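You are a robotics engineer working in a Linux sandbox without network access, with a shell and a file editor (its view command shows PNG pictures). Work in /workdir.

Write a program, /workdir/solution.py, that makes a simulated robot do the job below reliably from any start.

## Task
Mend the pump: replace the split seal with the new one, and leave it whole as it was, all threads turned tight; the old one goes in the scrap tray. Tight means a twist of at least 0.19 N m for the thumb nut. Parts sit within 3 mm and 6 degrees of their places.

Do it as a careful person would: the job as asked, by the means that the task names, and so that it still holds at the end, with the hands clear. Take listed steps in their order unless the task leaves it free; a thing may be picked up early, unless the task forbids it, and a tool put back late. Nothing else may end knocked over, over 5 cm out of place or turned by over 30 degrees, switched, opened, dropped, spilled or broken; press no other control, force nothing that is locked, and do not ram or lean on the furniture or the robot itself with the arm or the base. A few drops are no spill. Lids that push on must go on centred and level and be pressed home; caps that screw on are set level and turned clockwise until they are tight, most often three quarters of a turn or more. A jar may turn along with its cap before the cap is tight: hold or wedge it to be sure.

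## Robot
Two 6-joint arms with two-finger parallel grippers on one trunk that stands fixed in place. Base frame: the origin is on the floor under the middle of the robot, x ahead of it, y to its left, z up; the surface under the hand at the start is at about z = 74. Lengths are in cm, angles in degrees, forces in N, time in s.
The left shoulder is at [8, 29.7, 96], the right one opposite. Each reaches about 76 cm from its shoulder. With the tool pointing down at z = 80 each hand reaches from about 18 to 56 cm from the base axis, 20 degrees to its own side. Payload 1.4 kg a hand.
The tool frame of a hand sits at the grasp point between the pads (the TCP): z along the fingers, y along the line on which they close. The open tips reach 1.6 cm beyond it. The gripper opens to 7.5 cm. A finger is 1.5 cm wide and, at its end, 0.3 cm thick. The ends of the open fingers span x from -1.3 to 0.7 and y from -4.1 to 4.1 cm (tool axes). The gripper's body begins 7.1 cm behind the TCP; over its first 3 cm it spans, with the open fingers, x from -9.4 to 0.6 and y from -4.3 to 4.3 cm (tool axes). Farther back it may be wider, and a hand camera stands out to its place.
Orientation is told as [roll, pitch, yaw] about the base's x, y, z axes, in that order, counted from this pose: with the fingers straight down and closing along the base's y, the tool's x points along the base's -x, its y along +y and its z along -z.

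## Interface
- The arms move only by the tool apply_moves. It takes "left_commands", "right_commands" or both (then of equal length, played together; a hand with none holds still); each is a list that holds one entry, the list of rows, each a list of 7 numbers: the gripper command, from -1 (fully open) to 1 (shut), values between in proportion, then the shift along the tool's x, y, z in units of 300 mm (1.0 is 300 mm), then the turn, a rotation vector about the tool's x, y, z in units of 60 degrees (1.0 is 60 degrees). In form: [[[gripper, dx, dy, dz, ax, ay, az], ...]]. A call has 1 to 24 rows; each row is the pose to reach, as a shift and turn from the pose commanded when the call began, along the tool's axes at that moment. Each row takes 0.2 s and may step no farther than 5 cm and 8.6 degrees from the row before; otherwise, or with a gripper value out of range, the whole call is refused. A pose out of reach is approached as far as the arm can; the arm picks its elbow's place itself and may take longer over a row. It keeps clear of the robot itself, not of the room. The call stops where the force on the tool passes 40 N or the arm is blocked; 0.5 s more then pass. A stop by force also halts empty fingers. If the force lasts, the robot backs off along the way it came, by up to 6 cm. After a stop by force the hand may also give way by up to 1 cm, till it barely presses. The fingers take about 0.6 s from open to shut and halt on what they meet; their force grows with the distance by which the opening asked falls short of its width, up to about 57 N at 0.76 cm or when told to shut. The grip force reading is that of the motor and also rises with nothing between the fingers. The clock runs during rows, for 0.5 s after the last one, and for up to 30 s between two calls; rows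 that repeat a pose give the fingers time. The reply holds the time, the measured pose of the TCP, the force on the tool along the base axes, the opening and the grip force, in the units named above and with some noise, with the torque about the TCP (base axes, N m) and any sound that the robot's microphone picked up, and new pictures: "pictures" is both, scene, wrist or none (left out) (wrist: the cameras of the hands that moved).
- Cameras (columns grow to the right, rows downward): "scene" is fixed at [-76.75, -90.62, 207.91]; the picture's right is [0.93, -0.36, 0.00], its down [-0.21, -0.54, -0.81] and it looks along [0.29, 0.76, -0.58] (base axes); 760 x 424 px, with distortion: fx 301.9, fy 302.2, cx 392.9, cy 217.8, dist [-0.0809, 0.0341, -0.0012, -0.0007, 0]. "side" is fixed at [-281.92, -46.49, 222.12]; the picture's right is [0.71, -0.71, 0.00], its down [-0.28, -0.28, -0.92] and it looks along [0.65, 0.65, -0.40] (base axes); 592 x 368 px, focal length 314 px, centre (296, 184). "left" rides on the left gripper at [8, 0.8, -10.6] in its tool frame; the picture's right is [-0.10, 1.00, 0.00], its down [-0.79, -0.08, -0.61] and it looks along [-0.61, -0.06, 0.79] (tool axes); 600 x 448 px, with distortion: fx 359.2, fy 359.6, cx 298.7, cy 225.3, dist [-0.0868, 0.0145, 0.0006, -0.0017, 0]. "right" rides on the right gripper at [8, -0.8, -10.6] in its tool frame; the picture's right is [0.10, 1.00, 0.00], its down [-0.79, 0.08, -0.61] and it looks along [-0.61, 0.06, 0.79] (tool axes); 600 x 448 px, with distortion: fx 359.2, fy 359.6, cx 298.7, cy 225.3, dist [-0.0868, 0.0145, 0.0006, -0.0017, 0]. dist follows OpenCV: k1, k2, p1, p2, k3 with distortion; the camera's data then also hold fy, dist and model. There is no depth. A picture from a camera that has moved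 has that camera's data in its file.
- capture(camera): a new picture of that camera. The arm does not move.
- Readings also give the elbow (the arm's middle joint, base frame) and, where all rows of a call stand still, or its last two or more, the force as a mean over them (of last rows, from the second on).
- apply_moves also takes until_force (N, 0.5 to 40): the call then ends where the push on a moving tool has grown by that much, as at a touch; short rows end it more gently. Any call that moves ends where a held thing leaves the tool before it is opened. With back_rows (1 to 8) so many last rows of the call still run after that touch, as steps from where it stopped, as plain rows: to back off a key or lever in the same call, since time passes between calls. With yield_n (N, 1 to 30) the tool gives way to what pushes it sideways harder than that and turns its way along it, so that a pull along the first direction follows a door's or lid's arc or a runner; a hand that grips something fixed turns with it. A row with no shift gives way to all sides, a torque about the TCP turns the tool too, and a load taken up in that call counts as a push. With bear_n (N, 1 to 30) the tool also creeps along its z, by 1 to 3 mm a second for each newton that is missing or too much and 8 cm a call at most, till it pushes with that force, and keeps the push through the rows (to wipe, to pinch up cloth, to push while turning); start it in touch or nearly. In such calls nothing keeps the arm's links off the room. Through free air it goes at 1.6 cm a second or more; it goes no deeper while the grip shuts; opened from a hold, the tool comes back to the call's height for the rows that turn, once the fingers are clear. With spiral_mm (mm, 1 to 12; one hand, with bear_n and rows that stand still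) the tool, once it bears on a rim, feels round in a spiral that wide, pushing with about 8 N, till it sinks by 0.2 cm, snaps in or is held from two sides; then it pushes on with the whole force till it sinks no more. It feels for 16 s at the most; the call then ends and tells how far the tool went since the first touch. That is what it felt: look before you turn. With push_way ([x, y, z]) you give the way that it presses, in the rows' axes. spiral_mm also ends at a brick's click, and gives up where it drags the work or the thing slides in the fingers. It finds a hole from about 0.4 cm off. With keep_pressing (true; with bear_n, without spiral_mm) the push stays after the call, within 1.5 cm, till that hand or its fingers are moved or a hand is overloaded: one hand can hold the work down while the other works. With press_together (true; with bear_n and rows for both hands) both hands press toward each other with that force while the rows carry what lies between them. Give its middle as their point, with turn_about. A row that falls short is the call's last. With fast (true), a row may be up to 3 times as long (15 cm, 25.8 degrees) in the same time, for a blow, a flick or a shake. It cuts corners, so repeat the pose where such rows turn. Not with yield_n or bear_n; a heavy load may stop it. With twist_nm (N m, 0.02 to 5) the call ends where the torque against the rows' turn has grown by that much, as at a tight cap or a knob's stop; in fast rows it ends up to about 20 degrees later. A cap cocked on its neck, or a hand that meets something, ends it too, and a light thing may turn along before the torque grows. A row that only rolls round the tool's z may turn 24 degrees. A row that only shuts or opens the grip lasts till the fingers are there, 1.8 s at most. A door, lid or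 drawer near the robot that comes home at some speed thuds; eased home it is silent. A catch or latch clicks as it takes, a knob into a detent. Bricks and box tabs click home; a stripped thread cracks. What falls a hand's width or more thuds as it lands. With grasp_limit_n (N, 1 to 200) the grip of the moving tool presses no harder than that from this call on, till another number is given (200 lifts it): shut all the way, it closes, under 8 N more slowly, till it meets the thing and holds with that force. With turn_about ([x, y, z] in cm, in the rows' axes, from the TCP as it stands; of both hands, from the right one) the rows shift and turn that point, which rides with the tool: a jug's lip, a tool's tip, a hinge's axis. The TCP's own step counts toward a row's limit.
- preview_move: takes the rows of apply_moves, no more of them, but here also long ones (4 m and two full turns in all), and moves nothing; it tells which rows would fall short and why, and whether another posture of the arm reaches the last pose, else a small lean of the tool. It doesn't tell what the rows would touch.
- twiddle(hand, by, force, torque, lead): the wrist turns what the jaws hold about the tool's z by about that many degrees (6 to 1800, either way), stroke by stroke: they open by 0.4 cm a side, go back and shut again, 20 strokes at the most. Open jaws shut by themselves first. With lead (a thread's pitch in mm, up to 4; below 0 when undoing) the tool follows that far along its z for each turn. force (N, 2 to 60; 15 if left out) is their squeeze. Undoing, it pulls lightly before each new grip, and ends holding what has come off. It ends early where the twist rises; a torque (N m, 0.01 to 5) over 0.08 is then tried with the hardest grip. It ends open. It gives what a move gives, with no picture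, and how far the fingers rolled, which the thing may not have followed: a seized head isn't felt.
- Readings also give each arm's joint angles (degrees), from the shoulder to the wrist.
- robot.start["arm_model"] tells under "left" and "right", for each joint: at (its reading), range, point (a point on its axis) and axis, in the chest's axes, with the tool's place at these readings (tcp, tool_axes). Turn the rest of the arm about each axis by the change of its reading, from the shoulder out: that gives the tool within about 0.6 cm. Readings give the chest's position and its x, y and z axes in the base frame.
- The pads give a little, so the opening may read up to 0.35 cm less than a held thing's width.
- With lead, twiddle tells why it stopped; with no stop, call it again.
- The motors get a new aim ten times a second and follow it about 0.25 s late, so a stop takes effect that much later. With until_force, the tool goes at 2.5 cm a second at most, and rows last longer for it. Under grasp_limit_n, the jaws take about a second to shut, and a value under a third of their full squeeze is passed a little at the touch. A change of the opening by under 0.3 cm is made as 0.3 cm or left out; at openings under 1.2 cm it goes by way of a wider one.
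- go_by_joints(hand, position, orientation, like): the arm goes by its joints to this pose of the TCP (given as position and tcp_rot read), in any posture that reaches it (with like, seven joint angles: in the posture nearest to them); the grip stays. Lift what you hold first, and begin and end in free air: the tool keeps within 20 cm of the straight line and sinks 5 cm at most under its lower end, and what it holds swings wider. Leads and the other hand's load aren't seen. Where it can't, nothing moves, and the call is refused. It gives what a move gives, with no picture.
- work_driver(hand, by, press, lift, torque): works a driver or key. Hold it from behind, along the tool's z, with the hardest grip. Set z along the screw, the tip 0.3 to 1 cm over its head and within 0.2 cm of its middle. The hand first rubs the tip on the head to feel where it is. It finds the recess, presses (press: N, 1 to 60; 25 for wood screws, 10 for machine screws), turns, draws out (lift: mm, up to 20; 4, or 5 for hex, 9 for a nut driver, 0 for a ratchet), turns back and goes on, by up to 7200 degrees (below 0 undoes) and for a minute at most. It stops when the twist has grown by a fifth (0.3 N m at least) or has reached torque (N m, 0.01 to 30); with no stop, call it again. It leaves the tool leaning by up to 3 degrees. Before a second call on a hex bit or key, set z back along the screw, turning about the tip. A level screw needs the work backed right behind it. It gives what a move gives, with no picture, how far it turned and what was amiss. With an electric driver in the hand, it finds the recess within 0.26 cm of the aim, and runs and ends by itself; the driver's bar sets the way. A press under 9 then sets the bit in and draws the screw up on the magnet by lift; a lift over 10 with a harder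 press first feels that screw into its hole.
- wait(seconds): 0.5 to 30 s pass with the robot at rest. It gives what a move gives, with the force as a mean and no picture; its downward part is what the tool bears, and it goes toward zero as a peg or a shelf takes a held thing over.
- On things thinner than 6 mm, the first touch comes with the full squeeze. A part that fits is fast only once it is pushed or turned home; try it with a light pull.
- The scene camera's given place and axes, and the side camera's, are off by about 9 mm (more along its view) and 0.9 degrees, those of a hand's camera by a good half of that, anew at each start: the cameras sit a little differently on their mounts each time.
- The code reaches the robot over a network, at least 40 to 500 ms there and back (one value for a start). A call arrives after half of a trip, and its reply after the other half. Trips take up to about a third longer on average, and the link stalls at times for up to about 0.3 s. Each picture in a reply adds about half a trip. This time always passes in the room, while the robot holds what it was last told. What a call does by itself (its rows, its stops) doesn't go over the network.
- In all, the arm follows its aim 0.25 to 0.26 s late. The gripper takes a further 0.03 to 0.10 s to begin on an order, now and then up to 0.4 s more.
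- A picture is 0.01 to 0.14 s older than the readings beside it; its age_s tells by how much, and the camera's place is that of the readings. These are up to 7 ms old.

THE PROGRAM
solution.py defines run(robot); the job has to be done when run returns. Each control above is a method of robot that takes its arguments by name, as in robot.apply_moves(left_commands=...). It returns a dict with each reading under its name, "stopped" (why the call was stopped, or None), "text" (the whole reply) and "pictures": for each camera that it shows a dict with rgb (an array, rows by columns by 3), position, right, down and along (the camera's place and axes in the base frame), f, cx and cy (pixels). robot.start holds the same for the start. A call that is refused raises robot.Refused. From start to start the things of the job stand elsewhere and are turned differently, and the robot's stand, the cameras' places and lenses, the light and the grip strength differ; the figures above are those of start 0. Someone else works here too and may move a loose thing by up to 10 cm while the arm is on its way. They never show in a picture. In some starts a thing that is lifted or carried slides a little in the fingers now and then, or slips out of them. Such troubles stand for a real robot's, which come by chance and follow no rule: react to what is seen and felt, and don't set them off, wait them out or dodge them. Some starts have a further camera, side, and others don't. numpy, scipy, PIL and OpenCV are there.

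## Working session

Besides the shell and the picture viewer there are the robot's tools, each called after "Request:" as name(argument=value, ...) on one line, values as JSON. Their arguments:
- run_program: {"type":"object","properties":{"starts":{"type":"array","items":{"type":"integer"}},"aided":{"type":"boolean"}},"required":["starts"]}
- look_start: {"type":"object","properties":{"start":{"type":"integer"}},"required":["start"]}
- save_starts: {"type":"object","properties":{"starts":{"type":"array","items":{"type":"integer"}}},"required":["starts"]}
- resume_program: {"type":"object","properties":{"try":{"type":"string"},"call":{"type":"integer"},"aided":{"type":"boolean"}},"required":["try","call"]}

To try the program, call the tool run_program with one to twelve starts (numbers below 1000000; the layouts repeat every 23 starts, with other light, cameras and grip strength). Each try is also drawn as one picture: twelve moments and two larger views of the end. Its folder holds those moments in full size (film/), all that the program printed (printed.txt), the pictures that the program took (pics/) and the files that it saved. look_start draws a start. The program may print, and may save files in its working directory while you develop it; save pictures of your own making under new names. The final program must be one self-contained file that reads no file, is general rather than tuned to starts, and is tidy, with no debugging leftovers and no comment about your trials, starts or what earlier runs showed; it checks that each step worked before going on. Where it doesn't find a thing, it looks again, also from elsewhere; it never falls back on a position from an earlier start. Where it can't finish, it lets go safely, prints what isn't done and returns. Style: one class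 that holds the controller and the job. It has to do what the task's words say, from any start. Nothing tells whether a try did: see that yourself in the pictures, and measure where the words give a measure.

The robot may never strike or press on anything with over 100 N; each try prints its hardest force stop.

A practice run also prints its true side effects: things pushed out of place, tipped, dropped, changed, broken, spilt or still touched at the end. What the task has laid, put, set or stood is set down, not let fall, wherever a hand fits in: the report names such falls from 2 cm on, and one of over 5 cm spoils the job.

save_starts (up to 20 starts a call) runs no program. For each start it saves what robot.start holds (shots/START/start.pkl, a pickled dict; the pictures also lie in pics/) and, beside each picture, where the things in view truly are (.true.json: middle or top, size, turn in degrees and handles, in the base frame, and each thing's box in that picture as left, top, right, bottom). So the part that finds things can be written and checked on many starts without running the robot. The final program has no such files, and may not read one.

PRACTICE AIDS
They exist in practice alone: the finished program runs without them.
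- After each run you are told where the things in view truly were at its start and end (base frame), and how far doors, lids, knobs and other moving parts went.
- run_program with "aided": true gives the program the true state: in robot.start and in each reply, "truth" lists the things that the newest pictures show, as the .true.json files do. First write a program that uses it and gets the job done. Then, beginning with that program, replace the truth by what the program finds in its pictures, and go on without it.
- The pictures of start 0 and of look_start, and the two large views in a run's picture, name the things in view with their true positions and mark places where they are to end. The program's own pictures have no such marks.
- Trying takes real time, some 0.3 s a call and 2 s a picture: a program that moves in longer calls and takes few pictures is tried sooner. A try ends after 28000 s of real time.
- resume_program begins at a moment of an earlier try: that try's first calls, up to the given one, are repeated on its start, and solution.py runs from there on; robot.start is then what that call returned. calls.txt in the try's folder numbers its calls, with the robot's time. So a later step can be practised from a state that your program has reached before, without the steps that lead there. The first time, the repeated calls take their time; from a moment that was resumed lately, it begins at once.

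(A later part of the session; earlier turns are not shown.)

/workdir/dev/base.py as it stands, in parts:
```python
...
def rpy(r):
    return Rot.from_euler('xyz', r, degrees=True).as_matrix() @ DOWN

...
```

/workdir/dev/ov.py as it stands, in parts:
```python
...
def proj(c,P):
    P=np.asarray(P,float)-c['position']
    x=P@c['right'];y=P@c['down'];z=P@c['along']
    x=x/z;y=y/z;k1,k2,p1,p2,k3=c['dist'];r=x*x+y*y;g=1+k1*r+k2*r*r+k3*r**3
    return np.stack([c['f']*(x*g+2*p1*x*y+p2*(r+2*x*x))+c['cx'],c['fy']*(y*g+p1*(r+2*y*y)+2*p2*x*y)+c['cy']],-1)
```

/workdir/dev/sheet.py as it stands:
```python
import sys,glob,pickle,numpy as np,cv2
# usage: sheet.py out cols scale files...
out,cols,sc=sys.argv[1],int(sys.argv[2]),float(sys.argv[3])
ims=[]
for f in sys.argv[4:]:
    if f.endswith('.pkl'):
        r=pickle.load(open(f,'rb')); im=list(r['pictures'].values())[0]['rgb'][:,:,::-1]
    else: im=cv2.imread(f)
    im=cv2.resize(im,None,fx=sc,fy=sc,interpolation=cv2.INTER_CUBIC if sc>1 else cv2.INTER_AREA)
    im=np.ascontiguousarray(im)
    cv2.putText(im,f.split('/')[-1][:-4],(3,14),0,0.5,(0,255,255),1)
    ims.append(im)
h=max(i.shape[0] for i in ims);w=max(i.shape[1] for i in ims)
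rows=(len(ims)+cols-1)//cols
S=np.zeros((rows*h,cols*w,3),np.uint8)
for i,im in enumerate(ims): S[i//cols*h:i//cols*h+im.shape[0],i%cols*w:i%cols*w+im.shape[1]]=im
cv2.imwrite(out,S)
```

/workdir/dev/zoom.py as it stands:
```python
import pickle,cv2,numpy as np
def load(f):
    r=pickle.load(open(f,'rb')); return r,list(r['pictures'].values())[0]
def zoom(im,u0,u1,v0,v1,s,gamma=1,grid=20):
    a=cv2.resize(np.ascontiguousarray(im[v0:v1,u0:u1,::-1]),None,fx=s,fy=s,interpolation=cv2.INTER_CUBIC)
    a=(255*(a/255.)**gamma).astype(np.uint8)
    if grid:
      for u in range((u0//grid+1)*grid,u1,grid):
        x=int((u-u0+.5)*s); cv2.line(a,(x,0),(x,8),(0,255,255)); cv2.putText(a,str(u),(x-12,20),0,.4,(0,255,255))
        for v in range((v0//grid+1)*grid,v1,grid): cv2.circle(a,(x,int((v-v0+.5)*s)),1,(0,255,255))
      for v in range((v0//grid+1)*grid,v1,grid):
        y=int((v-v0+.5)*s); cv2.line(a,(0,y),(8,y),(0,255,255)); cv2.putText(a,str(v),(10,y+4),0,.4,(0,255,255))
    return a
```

View /workdir/pics/a.png

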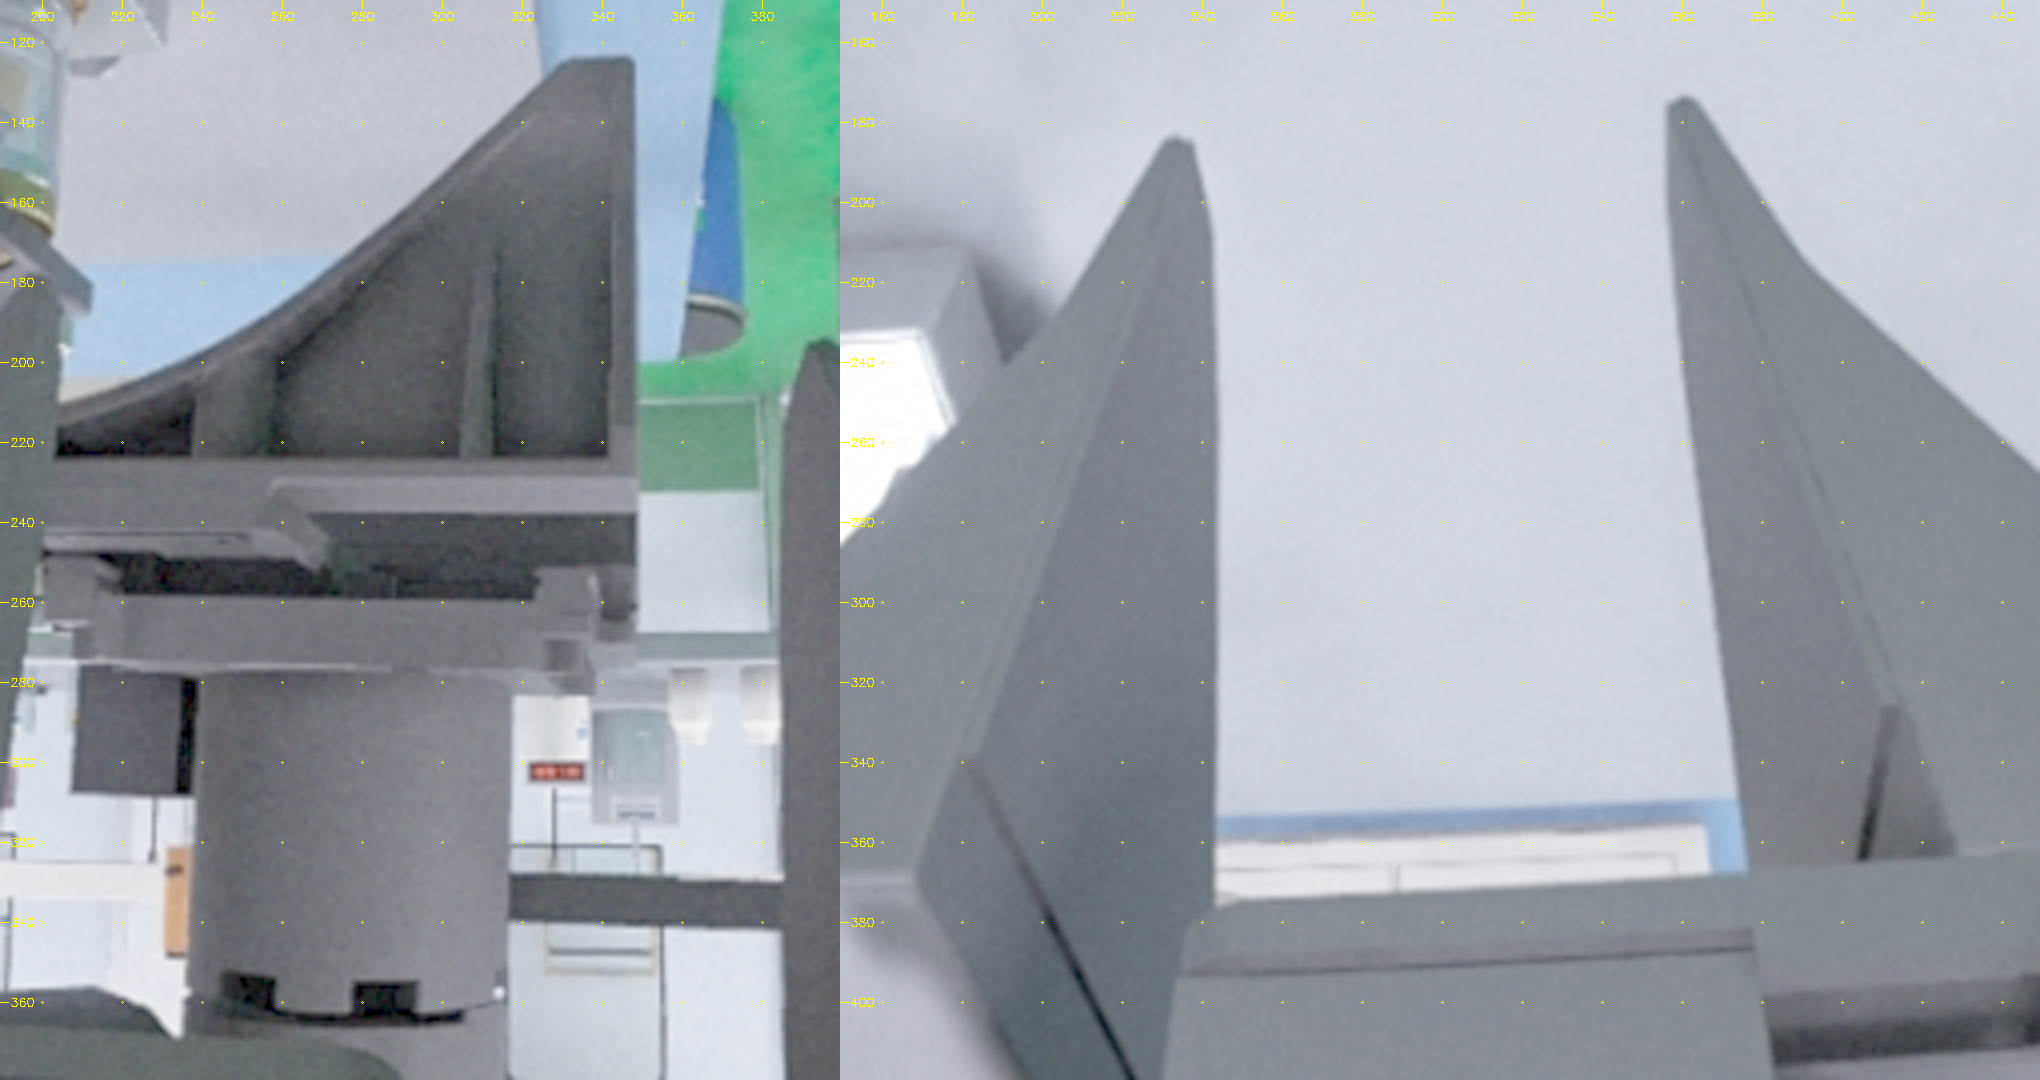

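```bash
cd /workdir; python3 - <<'EOF'
import sys; sys.path.insert(0,'dev')
from zoom import *; from ov import proj; from kin import rpy
import glob
from scipy.ndimage import map_coordinates, gaussian_filter1d
np.set_printoptions(precision=2,suppress=True,linewidth=160)
fs=sorted(glob.glob('runs/004_start0/snap_00[2-57]*'))
D=[]
for f in fs:
    r,c=load(f); R=rpy(r['left_tcp_rot']); p=np.array(r['left_position'])
    ct=dict(c); ct['position']=R.T@(c['position']-p)
    for k in('right','down','along'): ct[k]=R.T@c[k]
    D.append((r['left_gripper_width'],ct))
    print(ct['position'],np.round(np.r_[ct['right'],ct['along']],4).tolist())
ms=np.linspace(-1.1,1.1,2201)
for ph in np.arange(29,64,1.5):
    rows=[]
    for w,c in D:
        d=np.c_[-np.sin(np.radians(ph))+0*ms,ms,np.cos(np.radians(ph))+0*ms]
        uv=proj(c,c['position']+d)
        g=map_coordinates(c['rgb'].mean(2),uv.T[::-1],order=1,mode='nearest')
        dark=g<110
        out=[]
        for sgn in(-1,1):
            m0=(sgn*(w/2+.15)-c['position'][1])/13
            idx=np.where(dark&(sgn*(ms+0.8/13)>0))[0]
            if len(idx)==0: out+=[np.nan]*2; continue
            i=idx[np.argmin(abs(ms[idx]-m0))]
            a=i
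            while a>0 and dark[a]:a-=1
            b=i
            while b<2200 and dark[b]:b+=1
            out+=[ms[a],ms[b]]
        rows.append([w]+out)
    rows=np.array(rows); s=''
    for k,sgn in enumerate([-1,-1,1,1]):
        ok=np.isfinite(rows[:,k+1])
        if ok.sum()<3: s+=' | -'; continue
        A=np.polyfit(rows[ok,0],rows[ok,k+1],1); rho=sgn*.5/A[0]; res=np.std(np.polyval(A,rows[ok,0])-rows[ok,k+1])*359
        cp=D[0][1]['position']
        s+=' | %6.2f %5.2f %6.2f (%4.1f)'%(cp[0]-rho*np.sin(np.radians(ph)),A[1]*rho+cp[1],cp[2]+rho*np.cos(np.radians(ph)),res)
    print(ph,s)
EOF
```

```text
[  8.05   0.8  -10.67] [-0.0983, 0.9952, -0.0002, -0.6085, -0.0599, 0.7912]
[  8.05   0.79 -10.67] [-0.0984, 0.9952, -0.0006, -0.609, -0.0597, 0.7909]
[  8.05   0.79 -10.66] [-0.0984, 0.9952, -0.0007, -0.6091, -0.0597, 0.7908]
[  8.05   0.79 -10.66] [-0.0984, 0.9952, -0.0007, -0.6091, -0.0597, 0.7908]
[  8.06   0.79 -10.66] [-0.0984, 0.9952, -0.0007, -0.6092, -0.0596, 0.7907]
29.0  | - | - | - | -
30.5  |   1.32 -0.21   0.77 ( 0.3) |   1.06  0.01   1.21 ( 0.1) |   1.11  0.06   1.12 ( 0.2) |   1.16  0.33   1.04 ( 0.3)
32.0  |   1.34 -0.32   0.07 ( 0.3) |   0.61 -0.00   1.24 ( 0.1) |   0.62  0.06   1.22 ( 0.1) |   1.15  0.46   0.37 ( 0.2)
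33.5  |   3.93  0.63  -4.45 (19.5) |   0.23  0.02   1.15 ( 0.1) |   0.18  0.05   1.22 ( 0.1) |   1.17  0.57  -0.27 ( 0.3)
35.0  |   3.45  0.25  -4.10 (14.3) |  -0.08  0.02   0.94 ( 0.2) |  -0.13  0.05   1.01 ( 0.0) |   1.16  0.68  -0.83 ( 0.3)
36.5  |   2.12 -0.32  -2.66 ( 2.6) |  -0.40 -0.00   0.75 ( 0.2) |  -0.41  0.05   0.77 ( 0.1) |   1.16  0.77  -1.35 ( 0.3)
38.0  |   1.26 -0.98  -1.97 ( 9.2) |  -1.24 -0.16   1.22 ( 1.8) |  -0.63  0.04   0.44 ( 0.1) |   1.17  0.93  -1.87 ( 0.3)
39.5  |   1.28 -1.09  -2.45 ( 4.3) |  -0.97 -0.02   0.27 ( 0.4) |  -0.91  0.04   0.21 ( 0.1) |   1.19  1.12  -2.35 ( 0.3)
41.0  |   1.80 -0.92  -3.48 ( 3.5) |  -1.16 -0.01  -0.07 ( 0.3) |  -1.14  0.04  -0.09 ( 0.1) |   1.17  1.31  -2.76 ( 0.3)
42.5  |   2.13 -0.97  -4.20 (10.4) |  -1.28  0.01  -0.49 ( 0.1) |  -1.40  0.05  -0.35 ( 0.1) |   1.18  1.48  -3.17 ( 0.3)
44.0  |   1.93 -1.20  -4.33 ( 8.1) |  -1.56 -0.01  -0.72 ( 0.3) |  -1.63  0.06  -0.64 ( 0.1) |   1.17  1.64  -3.55 ( 0.3)
45.5  |   1.69 -1.45  -4.42 ( 5.2) |  -1.87 -0.05  -0.92 ( 0.3) |  -1.85  0.07  -0.94 ( 0.2) |   1.17  1.79  -3.91 ( 0.2)
47.0  |   1.47 -1.70  -4.53 ( 1.2) |  -2.05 -0.05  -1.25 ( 0.2) |  -2.14  0.10  -1.16 ( 0.1) |   1.17  1.94  -4.25 ( 0.2)
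48.5  |   1.77 -1.70  -5.11 ( 6.6) |  -2.27 -0.06  -1.53 ( 0.2) |  -2.39  0.11  -1.43 ( 0.1) |   1.16  2.08  -4.58 ( 0.3)
50.0  |   1.94 -1.75  -5.54 (10.7) |  -2.51 -0.07  -1.81 ( 0.2) |  -2.59  0.11  -1.74 ( 0.2) |   1.17  2.21  -4.89 ( 0.3)
51.5  |   1.40 -2.16  -5.38 ( 1.2) |  -2.76 -0.10  -2.07 ( 0.1) |  -2.84  0.13  -2.01 ( 0.1) |   1.14  2.34  -5.17 ( 0.3)
53.0  |   2.84 -1.37  -6.74 (15.5) |  -3.02 -0.12  -2.33 ( 0.1) |  -3.12  0.15  -2.25 ( 0.0) |   1.08  2.44  -5.42 ( 0.3)
54.5  |   2.02 -2.06  -6.37 (11.0) |  -3.23 -0.13  -2.62 ( 0.1) |  -3.32  0.16  -2.56 ( 0.2) |   1.02  2.51  -5.66 ( 0.2)
56.0  |   2.96 -2.95  -7.24 (62.0) |  -3.50 -0.16  -2.87 ( 0.1) |  -3.59  0.18  -2.82 ( 0.1) |   1.01  2.52  -5.92 ( 0.3)
57.5  |   3.36 -1.61  -7.68 (35.3) |  -3.12  0.21  -3.55 ( 5.9) |  -3.64  0.15  -3.22 ( 0.4) |   0.98  2.54  -6.16 ( 0.2)
59.0  |   4.77  0.64  -8.70 (34.5) |  -3.96 -0.19  -3.45 ( 0.1) |  -4.12  0.21  -3.35 ( 0.1) |   0.99  2.54  -6.42 ( 0.3)
60.5  | -13.95 -10.04   1.78 ( 9.7) |   4.74  3.49  -8.80 (77.7) |   2.68 -3.48  -7.63 (32.0) |   0.99  2.54  -6.67 ( 0.3)
62.0  | -14.74 -9.60   1.45 (10.8) |   4.72  3.50  -8.90 (78.6) |   1.96 -3.65  -7.43 (26.3) |   0.98  2.55  -6.91 ( 0.2)
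63.5  | -17.03 -9.93   1.84 (13.2) |   4.70  3.46  -9.00 (70.8) |   1.51 -3.66  -7.41 (21.2) |  -6.64  5.63  -3.34 ( 6.4)
```

```bash
cd /workdir; python3 dev/sheet.py pics/s.png 4 0.8 runs/004_start0/snap_01[346789]* runs/004_start0/snap_02[0-9]*; python3 - <<'EOF'
import sys; sys.path.insert(0,'dev')
from zoom import *
import glob
r,c=load(glob.glob('runs/004_start0/snap_026*')[0])
a=zoom(c['rgb'],100,500,20,280,4,1)
cv2.imwrite('pics/a.png',a)
EOF
```

```text
(no output)
```

View /workdir/pics/s.png

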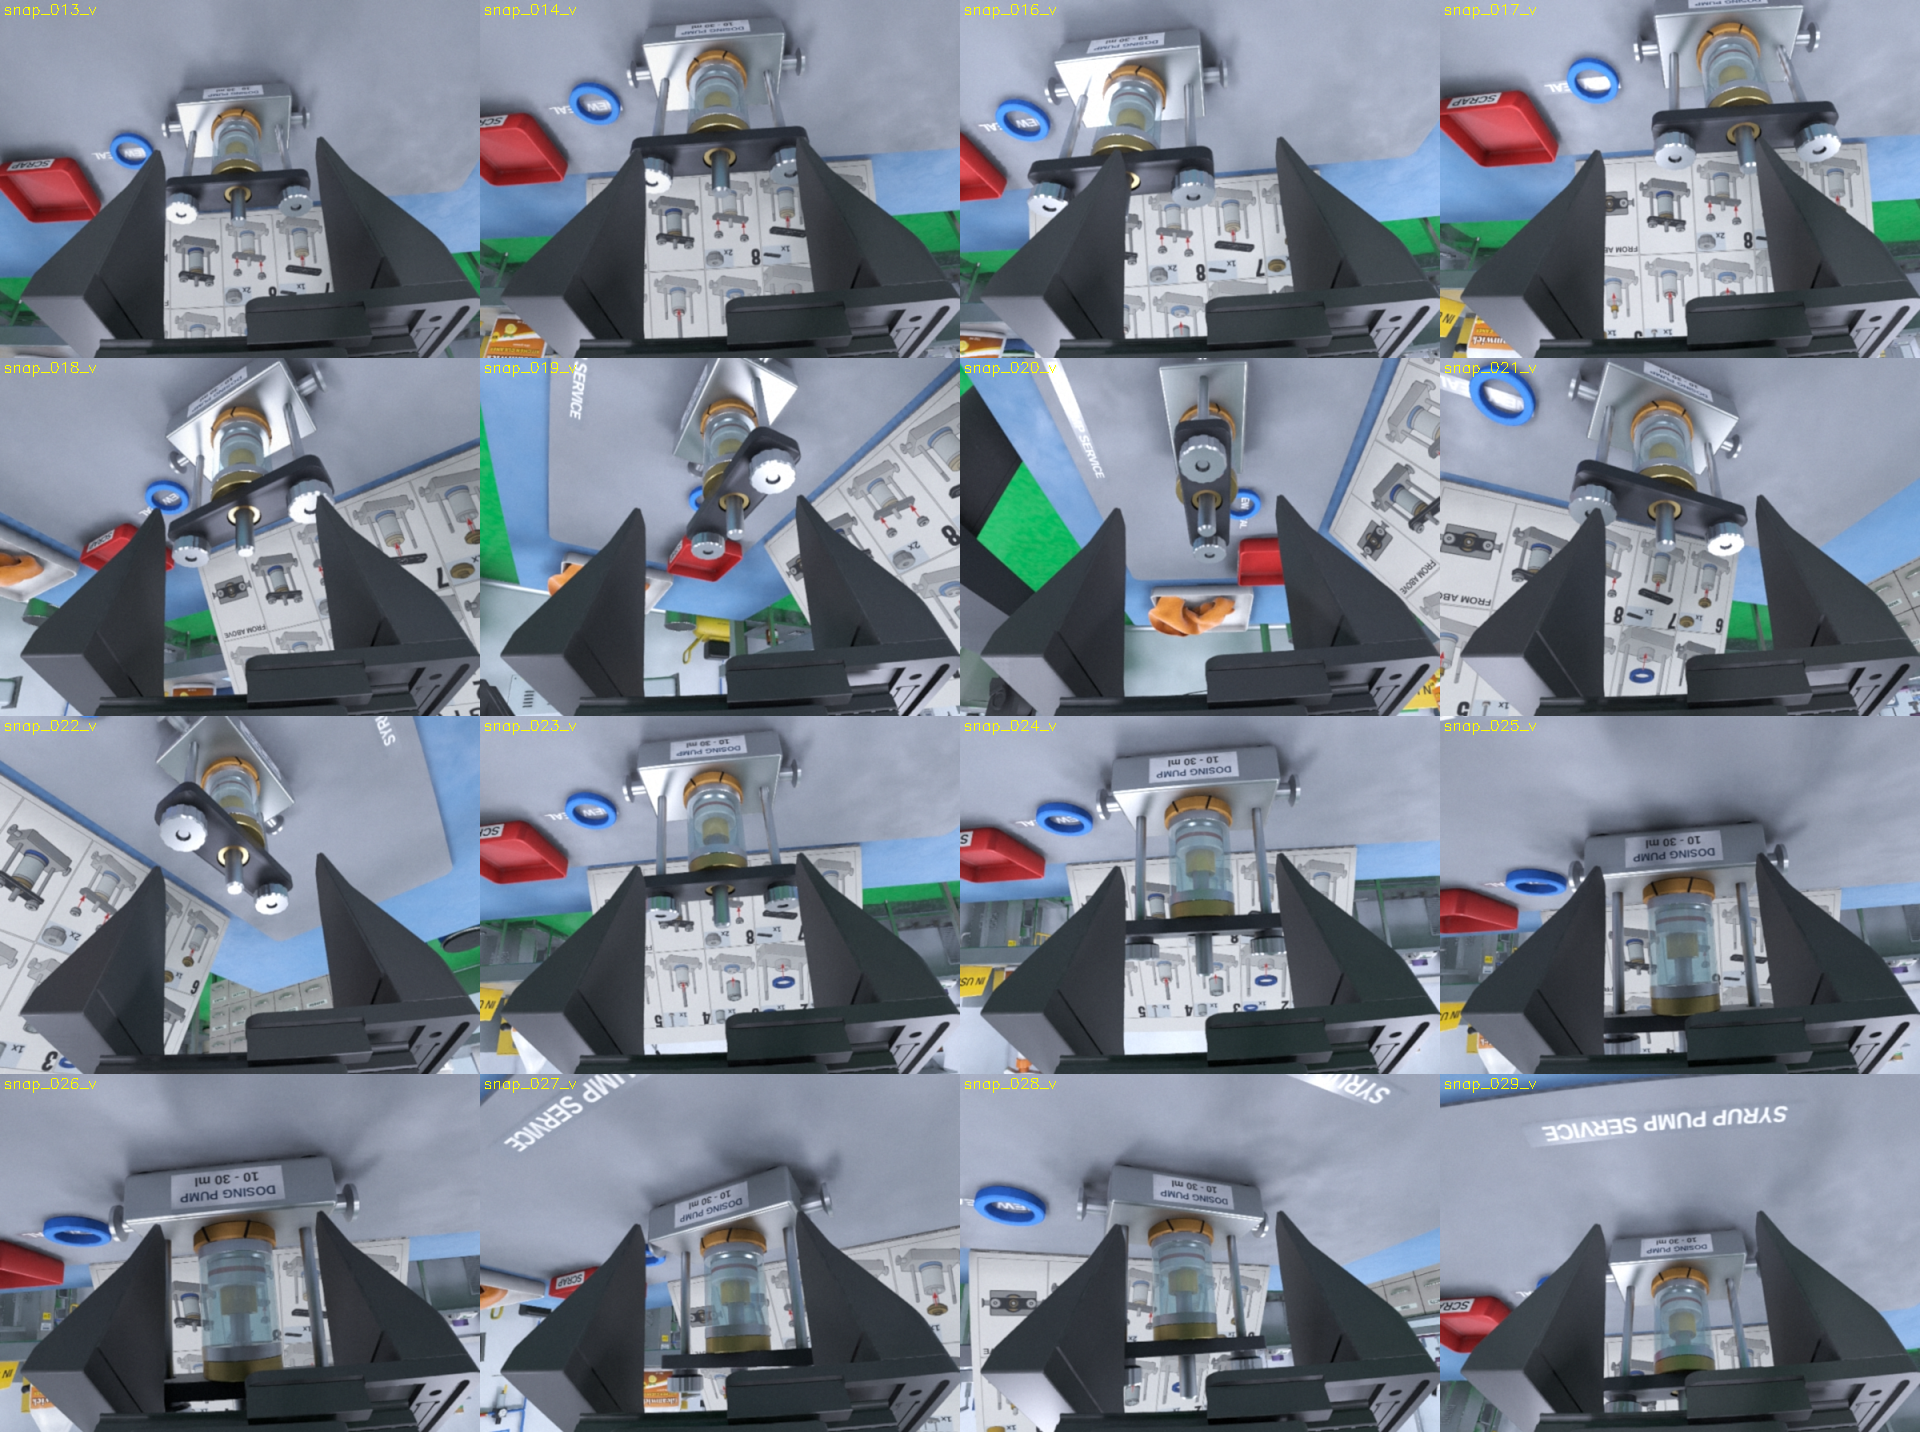

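```bash
cd /workdir; cat > dev/vis.py <<'EOF'
import numpy as np, cv2
from types import SimpleNamespace as NS
from scipy.spatial.transform import Rotation as Rot
DOWN = np.diag([-1.0, 1.0, -1.0])
def frame(p=(0, 0, 0), R=None):
    T = np.eye(4); T[:3, 3] = p
    if R is not None: T[:3, :3] = R
    return T
def rot(v): return Rot.from_rotvec(v, degrees=True).as_matrix()
inv = np.linalg.inv
def carry(T, P): return np.asarray(P) @ T[:3, :3].T + T[:3, 3]
def nudged(T, x): return frame(T[:3, 3] + x[:3], rot(x[3:]) @ T[:3, :3])
def gap(A, B): return np.r_[A[:3, 3] - B[:3, 3], Rot.from_matrix(A[:3, :3] @ B[:3, :3].T).as_rotvec(degrees=True)]
def prism(r, z0, z1, half=(0, 0), hole=0, at=None, rims=(0, 1), n=None):
    return NS(r=r, z=(z0, z1), half=np.array(half, float), hole=hole, at=np.eye(4) if at is None else at, rims=rims, n=n)
def project(v, P):
    Q = carry(inv(v.T), P)
    z = np.maximum(Q[..., 2], .5)
    x, y = np.clip(Q[..., 0] / z, -1.4, 1.4), np.clip(Q[..., 1] / z, -1.4, 1.4)
    k1, k2, p1, p2, k3 = v.dist
    r = x * x + y * y; g = 1 + r * (k1 + r * (k2 + r * k3))
    return np.stack([v.f[0] * (x * g + 2 * p1 * x * y + p2 * (r + 2 * x * x)), v.f[1] * (y * g + p1 * (r + 2 * y * y) + 2 * p2 * x * y)], -1) + v.c
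def line(a, b, n):
    a, b = np.array(a, float), np.array(b, float)
    t = (np.arange(n)[:, None] + .5) / n
    return np.c_[a + t * (b - a), np.tile((b - a) / np.linalg.norm(b - a), (n, 1))]
def cnt(L, step=.25): return max(2, int(round(L / step)))
def prism_edges(s, eye, ref=None):
    ref = ref or s
    e = carry(inv(s.at), eye); out = []
    def arc(r, z, n, half):
        a = (np.arange(n) + .5) * 2 * np.pi / n; c, si = np.cos(a), np.sin(a)
        return np.c_[r * c + np.sign(c) * half[0], r * si + np.sign(si) * half[1], z + 0 * a, -si, c, 0 * a]
    hx, hy = s.half
    for k in s.rims:
        z = s.z[k]
        if ref.r > .3: out.append(arc(s.r, z, 4 * cnt(ref.r * 1.57, .2), s.half))
        if hy:
            for g in (-1, 1):
                out.append(line((g * (hx + s.r), -hy, z), (g * (hx + s.r), hy, z), cnt(2 * ref.half[1])))
                out.append(line((-hx, g * (hy + s.r), z), (hx, g * (hy + s.r), z), cnt(2 * ref.half[0])))
    if s.hole: out.append(arc(s.hole, s.z[1], 4 * cnt(ref.hole * 1.57, .2), (0, 0)))
    for g in (-1, 1):
        best = None
        for c in {(a * hx, b * hy) for a in (-1, 1) for b in (-1, 1)}:
            d = np.array(c) - e[:2]; L = max(np.linalg.norm(d), s.r + 1e-3)
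            ang = np.arctan2(d[1], d[0]) + g * np.arcsin(s.r / L)
            rel = g * ((ang - np.arctan2(-e[1], -e[0]) + np.pi) % (2 * np.pi) - np.pi)
            if best is None or rel > best[0]: best = rel, e[:2] + np.sqrt(L * L - s.r ** 2) * np.array([np.cos(ang), np.sin(ang)])
        out.append(line((*best[1], s.z[0]), (*best[1], s.z[1]), cnt(ref.z[1] - ref.z[0])))
    E = np.vstack(out)
    return np.c_[carry(s.at, E[:, :3]), E[:, 3:] @ s.at[:3, :3].T]
def hidden(P, eye, s, T):
    M = inv(T @ s.at); a = carry(M, P); d = carry(M, eye) - a
    d = np.where(np.abs(d) < 1e-9, 1e-9, d)
    h = s.half + s.r - .02 - (.3 * s.r if s.half[1] else 0)
    lo, hi = (np.r_[-h, s.z[0] + .02] - a) / d, (np.r_[h, s.z[1] - .02] - a) / d
    t0, t1 = np.maximum(np.minimum(lo, hi).max(1), 0), np.minimum(np.maximum(lo, hi).min(1), 1)
    if s.half[1]: return t0 < t1
    t = np.clip(-(a[:, :2] * d[:, :2]).sum(1) / (d[:, :2] ** 2).sum(1), t0, np.maximum(t0, t1))
    return (t0 < t1) & (np.linalg.norm(a[:, :2] + t[:, None] * d[:, :2], axis=1) < s.r - .02)
def make_view(c):
    v = NS(rgb=c['rgb'], f=(c['f'], c.get('fy', c['f'])), c=np.array([c['cx'], c['cy']]), dist=c.get('dist', np.zeros(5)))
    v.T = frame(c['position'], Rot.from_matrix(np.c_[c['right'], c['down'], c['along']]).as_matrix())
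    im = cv2.GaussianBlur(np.sqrt(v.rgb.astype(np.float32) + 20) * 24, (0, 0), .9)
    v.grad = np.dstack([cv2.Sobel(im, -1, 1, 0), cv2.Sobel(im, -1, 0, 1)]) / 8
    v.free = np.ones(v.rgb.shape[:2], np.uint8)
    return v
def sample(im, uv):
    uv = uv.astype(np.float32)
    return cv2.remap(im, uv[..., 0], uv[..., 1], cv2.INTER_LINEAR)
def strength(v, uv, n):
    gx, gy = sample(np.ascontiguousarray(v.grad[..., :3]), uv), sample(np.ascontiguousarray(v.grad[..., 3:]), uv)
    nx, ny = n[:, 0, None, None], n[:, 1, None, None]
    return np.sqrt(np.maximum(((gx * nx + gy * ny) ** 2 - 2 * (gx * ny - gy * nx) ** 2).mean(-1), 0))
def normals(v, E):
    uv = project(v, E[:, :3]); t = project(v, E[:, :3] + .01 * E[:, 3:]) - uv
    t /= np.linalg.norm(t, axis=1)[:, None] + 1e-9
    return uv, np.c_[-t[:, 1], t[:, 0]]
def match(v, uv, n, sig):
    s = np.arange(-3 * sig - 1, 3 * sig + 1.01, .5)
    g = strength(v, uv[:, None] + s[None, :, None] * n[:, None], n)
    a, b, c = g[:, :-2], g[:, 1:-1], g[:, 2:]
    peak = (b > a) & (b >= c)
    off = s[1:-1] + .25 * (a - c) / np.minimum(a - 2 * b + c, -1e-6) * peak
    w = peak * b * b / (b * b + 16) * np.exp(-.5 * (off / sig) ** 2)
    tot = w.sum(1)
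    return (w * off).sum(1) / (tot + 1e-9), np.minimum(tot, 1) / (1 + .15) * (tot / (tot + .15) * 1.15), w.max(1)
def visible(v, E, solids):
    uv = project(v, E[:, :3]); H, W = v.free.shape
    ok = (uv[:, 0] > 3) & (uv[:, 0] < W - 4) & (uv[:, 1] > 3) & (uv[:, 1] < H - 4)
    ok[ok] = v.free[uv[ok, 1].astype(int), uv[ok, 0].astype(int)] > 0
    for s, T in solids: ok &= ~hidden(E[:, :3], v.T[:3, 3], s, T)
    return ok
INNER = np.array([(.55, .02, 1.58), (.06, .02, 1.61), (-.35, .02, 1.57), (-.66, .02, 1.37), (-.95, .02, 1.12), (-1.49, .03, .57), (-1.9, .03, .02), (-2.41, .06, -.55), (-2.88, .08, -1.1), (-3.35, .115, -1.66), (-4.1, .17, -2.47), (-4.6, .2, -3.0)])
OUTER = np.array([(.62, .3, 1.42), (.62, .43, .75), (.62, .54, .11), (.62, .72, -.92), (.62, .9, -1.47), (.62, 1.28, -2.38), (.62, 1.76, -3.53), (.62, 2.18, -4.51), (.55, 2.41, -5.04), (.45, 2.52, -5.5)])
def hand_mask(v, Ttool, w, grow=4):
    m = np.zeros_like(v.free)
    for g in (-1, 1):
        P = np.vstack([[(-7, 0, -5.5)], INNER[::-1], OUTER, [(.5, 2.6, -7.5), (.5, 0, -8)]]) + (0, w / 2, 0)
        cv2.fillPoly(m, [project(v, carry(Ttool, P * (1, g, 1))).round().astype(np.int32)], 1)
    m[350:] = 1
    return 1 - cv2.dilate(m, np.ones((2 * grow + 1,) * 2, np.uint8))
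EOF
cat > dev/ba.py <<'EOF'
import sys; sys.path.insert(0,'dev')
from vis import *
from kin import rpy
import pickle,glob
np.set_printoptions(precision=2,suppress=True,linewidth=160)
D0=dict(bx=3.6,by=5.8,bz0=.2,bz1=3.2,sr=.35,pz=1.7,pr=.6,py=7.3,pR=1.25,py1=7.8,seal=2.6,cyl=2.3,bush=2.3,bushz=10.6,yr=.7,yx=1.7,yy=5.9,yh=1.05,nr=1.33,nz=13.0,nh=.42,nz1=14.2,rod=.6,rodz=15.35,lw=2.9,l0=.7,l1=2.7)
def model(d):
    d=NS(**d); S=[]
    S.append(prism(.1,d.bz0,d.bz1,(d.bx-.1,d.by-.1)))
    for g in(-1,1):
        S.append(prism(d.sr,3.2,11.6,at=frame((0,g*4.5,0)),rims=(0,)))
        A=frame((0,0,d.pz),rot((-90*g,0,0)))
        S.append(prism(d.pr,d.by,d.py,at=A,rims=()));S.append(prism(d.pR,d.py,d.py1,at=A))
        S.append(prism(d.nr,d.nz,d.nz1,hole=d.nh,at=frame((0,g*4.5,0))))
    S.append(prism(d.seal,3.2,4.2));S.append(prism(d.cyl,4.2,d.bushz,rims=(0,)));S.append(prism(d.bush,d.bushz,11.6,rims=(0,)))
    S.append(prism(d.yr,11.6,12.6,(d.yx-d.yr,d.yy-d.yr),hole=d.yh));S.append(prism(d.rod,12.4,d.rodz,rims=(1,)))
    S.append(prism(.01,-.01,.01,((d.l1-d.l0)/2,d.lw),at=frame((-d.bx-.01,0,(d.l0+d.l1)/2),rot((0,-90,0))),rims=(1,)))
    return S
REF=model(D0)
def edges(S,eye): return np.vstack([prism_edges(s,eye,r) for s,r in zip(S,REF)])
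PIV=np.array([0,0,9.])
def moved(T,x): return frame(PIV+x[:3],rot(x[3:]))@frame(-PIV)@T
def fitcam(v,S,sigs=(8,6,4,3,2,1.5,1,1),search=True):
    T0=v.T.copy()
    E=edges(S,v.T[:3,3]);E=E[visible(v,E,[(s,np.eye(4)) for s in S])]
    if search:
        uv,n=normals(v,E); g=np.arange(-30,31,1.5); sh=np.stack(np.meshgrid(g,g),-1).reshape(-1,2)
        b=strength(v,uv[:,None]+sh[None],n); sc=cv2.GaussianBlur((b*b/(b*b+25)).mean(0).reshape(len(g),-1),(0,0),1.2).ravel()
        s=sh[sc.argmax()]; z=np.linalg.norm(PIV-v.T[:3,3])
        v.T=frame(-v.T[:3,:2]@s*z/v.f[0])@v.T
    for sig in sigs:
        E=edges(S,v.T[:3,3]);E=E[visible(v,E,[(s,np.eye(4)) for s in S])]
        for it in range(4):
            uv,n=normals(v,E);off,w,q=match(v,uv,n,sig);T=v.T;J=[]
            for k in range(6):
                v.T=moved(T,np.eye(6)[k]*.01);J.append(((project(v,E[:,:3])-uv)*n).sum(1)/.01)
            J=np.array(J).T
            x=np.linalg.solve(J.T@(J*w[:,None])+np.diag([1,1,1,.1,.1,.1])*sig**2*5,J.T@(w*off));v.T=moved(T,x)
    return q.mean(),len(E)
def draw(v,E,s=2):
    im=cv2.resize(np.ascontiguousarray(v.rgb[:,:,::-1]),None,fx=s,fy=s,interpolation=cv2.INTER_CUBIC)
    uv,n=normals(v,E);off,w,q=match(v,uv,n,1)
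    for p,a in zip(uv,q): cv2.circle(im,tuple(((p+.5)*s-.5).round().astype(int).tolist()),1,(0,255,0) if a>.3 else (0,0,255),-1)
    return im
def loadviews(fs,pump,h='left',mount=(-.55,-.025,.38)):
    V=[]
    for f in fs:
        r=pickle.load(open(f,'rb'));v=make_view(r['pictures'][h]);v.r=r
        W=frame(-np.array(pump));v.T=W@v.T;v.tool=W@frame(r[h+'_position'],rpy(r[h+'_tcp_rot']))
        v.T[:3,3]+=v.tool[:3,:3]@mount;v.read=v.T.copy()
        v.free=hand_mask(v,v.tool,r[h+'_gripper_width']);V.append(v)
    return V
if __name__=='__main__':
    V=loadviews(sorted(glob.glob('runs/003_start0/snap_00[1-5]*'))+sorted(glob.glob('runs/004_start0/snap*_v.pkl')),(49,16,74.8))
    d=dict(D0)
    for v in V: print(fitcam(v,model(d),(4,3,2,1.5)),gap(v.T,v.read))
    keys=[k for k in d if k not in('bz1','yy')]
    for it,sig in enumerate([3,3,2.5,2.5,2,2,1.5,1.5,1.2,1,1,1]):
        S=model(d);H=np.eye(len(keys))*200;b=np.zeros(len(keys))
        for v in V:
            fitcam(v,S,(sig,),False)
            E=edges(S,v.T[:3,3]);ok=visible(v,E,[(s,np.eye(4)) for s in S]);E=E[ok]
            uv,n=normals(v,E);off,w,q=match(v,uv,n,sig);T=v.T;J=[]
            for k in keys: J.append(((project(v,edges(model({**d,k:d[k]+.01}),T[:3,3])[ok,:3])-uv)*n).sum(1)/.01)
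            for k in range(6):
                v.T=moved(T,np.eye(6)[k]*.01);J.append(((project(v,E[:,:3])-uv)*n).sum(1)/.01)
            v.T=T;J=np.clip(np.array(J).T,-200,200);A=J.T@(J*w[:,None]);g=J.T@(w*off);m=len(keys)
            K=A[:m,m:]@np.linalg.inv(A[m:,m:]);H+=A[:m,:m]-K@A[m:,:m];b+=g[:m]-K@g[m:]
        for k,x in zip(keys,np.linalg.solve(H,b)): d[k]+=x*1.5
    print({k:round(float(x),2) for k,x in d.items()})
    S=model(d);ims=[]
    for v in V:
        print(fitcam(v,S,(2,1.5,1),False),gap(v.T,v.read))
        E=edges(S,v.T[:3,3]);ims.append(draw(v,E[visible(v,E,[(s,np.eye(4)) for s in S])],3)[:1000,400:1400])
    cv2.imwrite('pics/a.png',np.vstack([np.hstack([ims[3],ims[6]]),np.hstack([ims[11],ims[14]])]))
    pickle.dump([(v.T,v.read,v.tool,v.r['left_joint angles']) for v in V],open('dev/poses0.pkl','wb'))
EOF
time python3 dev/ba.py
```

```text
(np.float64(0.6116033309267823), 1100) [ 0.2  -0.3   0.49  0.75  1.81  2.13]
(np.float64(0.5973880173543045), 992) [ 0.23 -0.16  0.47  0.37  1.83  1.47]
(np.float64(0.5910338728201313), 946) [ 0.13  0.21 -0.03  0.17  1.85  1.34]
(np.float64(0.6031573123052361), 840) [ 0.27  0.27 -0.04  0.13  2.85  1.  ]
(np.float64(0.5857021739675602), 1093) [-0.2  -0.24  0.    0.75  1.46  1.7 ]
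(np.float64(0.5749430301450752), 1073) [-0.07 -0.33  0.27  0.69  1.78  1.93]
(np.float64(0.5608721621479449), 1013) [-0.08 -0.06  0.07  0.3   1.94  1.43]
(np.float64(0.5510254134470054), 906) [-0.06 -0.02  0.06  0.05  1.83  1.12]
(np.float64(0.593363786509352), 1027) [-0.04 -0.24  0.14  0.15  2.06  1.76]
(np.float64(0.590730252264218), 983) [0.03 0.29 0.05 0.25 1.88 1.06]
(np.float64(0.6143821913639617), 1085) [-0.06 -0.06  0.15  0.43  2.44  1.65]
(np.float64(0.6483391098711616), 879) [-0.2   0.29  0.17  0.19  2.27  1.55]
(np.float64(0.673514203731254), 799) [0.1  0.43 0.05 0.07 2.19 1.44]
(np.float64(0.588640776153762), 1085) [ 0.25  0.39  0.18 -0.52  2.07  0.89]
(np.float64(0.6348267259644138), 955) [ 0.44  0.18  0.21 -0.03  1.74  1.34]
(np.float64(0.5881754821065632), 1053) [-0.04  0.2  -0.31  0.25  1.63  0.74]
(np.float64(0.6071677461896289), 1057) [ 0.08  0.5  -0.37  0.05  1.63  0.35]
(np.float64(0.6090692371848678), 589) [ 0.26 -0.67  0.31  0.88  3.59  3.72]
(np.float64(0.5904064977393286), 592) [0.24 0.13 0.05 0.12 2.91 0.86]
(np.float64(0.6174064238982311), 681) [ 0.03 -0.02 -0.16  0.    2.43  1.27]
(np.float64(0.6029233355991056), 737) [ 0.4   0.11 -0.46  0.44  1.03  1.83]
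(np.float64(0.6040253746332181), 560) [ 0.17  0.69 -0.02 -0.19  1.59  0.13]
(np.float64(0.5981173637651714), 1119) [-0.04 -0.16 -0.08  0.74  1.49  2.14]
{'bx': 3.54, 'by': 5.65, 'bz0': 0.46, 'bz1': 3.2, 'sr': 0.38, 'pz': 1.78, 'pr': 0.2, 'py': 7.46, 'pR': 1.21, 'py1': 7.46, 'seal': 2.57, 'cyl': 2.28, 'bush': 2.27, 'bushz': 10.61, 'yr': 0.84, 'yx': 1.65, 'yy': 5.9, 'yh': 1.17, 'nr': 1.34, 'nz': 13.19, 'nh': 0.45, 'nz1': 14.12, 'rod': 0.59, 'rodz': 15.25, 'lw': 3.01, 'l0': 0.7, 'l1': 2.7}
(np.float64(0.6301591633154774), 1082) [0.32 0.08 0.14 0.29 1.57 1.47]
(np.float64(0.6335086542300712), 971) [ 0.39 -0.14  0.2   0.3   1.84  1.46]
(np.float64(0.6293505818164233), 932) [0.3  0.17 0.04 0.1  2.23 1.49]
(np.float64(0.6297429785309443), 824) [ 0.33  0.39 -0.25 -0.03  2.17  0.67]
(np.float64(0.6496395750008697), 1071) [ 0.16  0.13 -0.03  0.24  1.92  1.02]
(np.float64(0.6368193033857453), 1059) [0.23 0.02 0.15 0.25 2.03 1.23]
(np.float64(0.6487748634278545), 991) [ 0.2   0.05 -0.    0.05  2.32  1.19]
(np.float64(0.6319777988233908), 890) [0.19 0.02 0.06 0.02 2.34 0.99]
(np.float64(0.6442074483037956), 1035) [ 0.2   0.05  0.05 -0.29  2.2   0.97]
(np.float64(0.6445575659748265), 974) [0.26 0.2  0.   0.41 2.18 1.34]
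(np.float64(0.655254256055987), 1068) [ 0.13  0.08 -0.02  0.2   2.34  1.02]
(np.float64(0.6410350948934519), 887) [ 0.02  0.14 -0.12  0.13  2.14  1.17]
(np.float64(0.6022889046828034), 803) [ 0.14  0.18 -0.25  0.06  2.39  1.42]
(np.float64(0.6661073778449887), 1087) [ 0.4   0.14 -0.    0.08  1.92  1.5 ]
(np.float64(0.6305676444360256), 972) [ 0.64  0.17 -0.1   0.32  1.67  1.71]
(np.float64(0.6269093134314604), 1036) [ 0.19  0.16 -0.19  0.13  2.17  0.88]
(np.float64(0.6399328641388943), 1046) [ 0.18  0.31 -0.25  0.05  2.03  0.85]
(np.float64(0.6535504916224265), 585) [ 0.31  0.37 -0.28  0.04  1.81  0.92]
(np.float64(0.6321291538200154), 582) [ 0.26  0.23 -0.21 -0.01  1.94  0.59]
(np.float64(0.573339367396246), 675) [ 0.17  0.14 -0.22 -0.11  2.37  0.72]
(np.float64(0.6014186270259897), 737) [ 0.47  0.26 -0.34  0.58  1.44  1.52]
(np.float64(0.5798803817015299), 562) [ 0.24  0.27 -0.03 -0.    1.74  1.07]
(np.float64(0.626369306684135), 1108) [ 0.27  0.18 -0.05  0.4   1.89  1.52]
real	0m44.044s
user	0m52.392s
sys	0m1.145s
```

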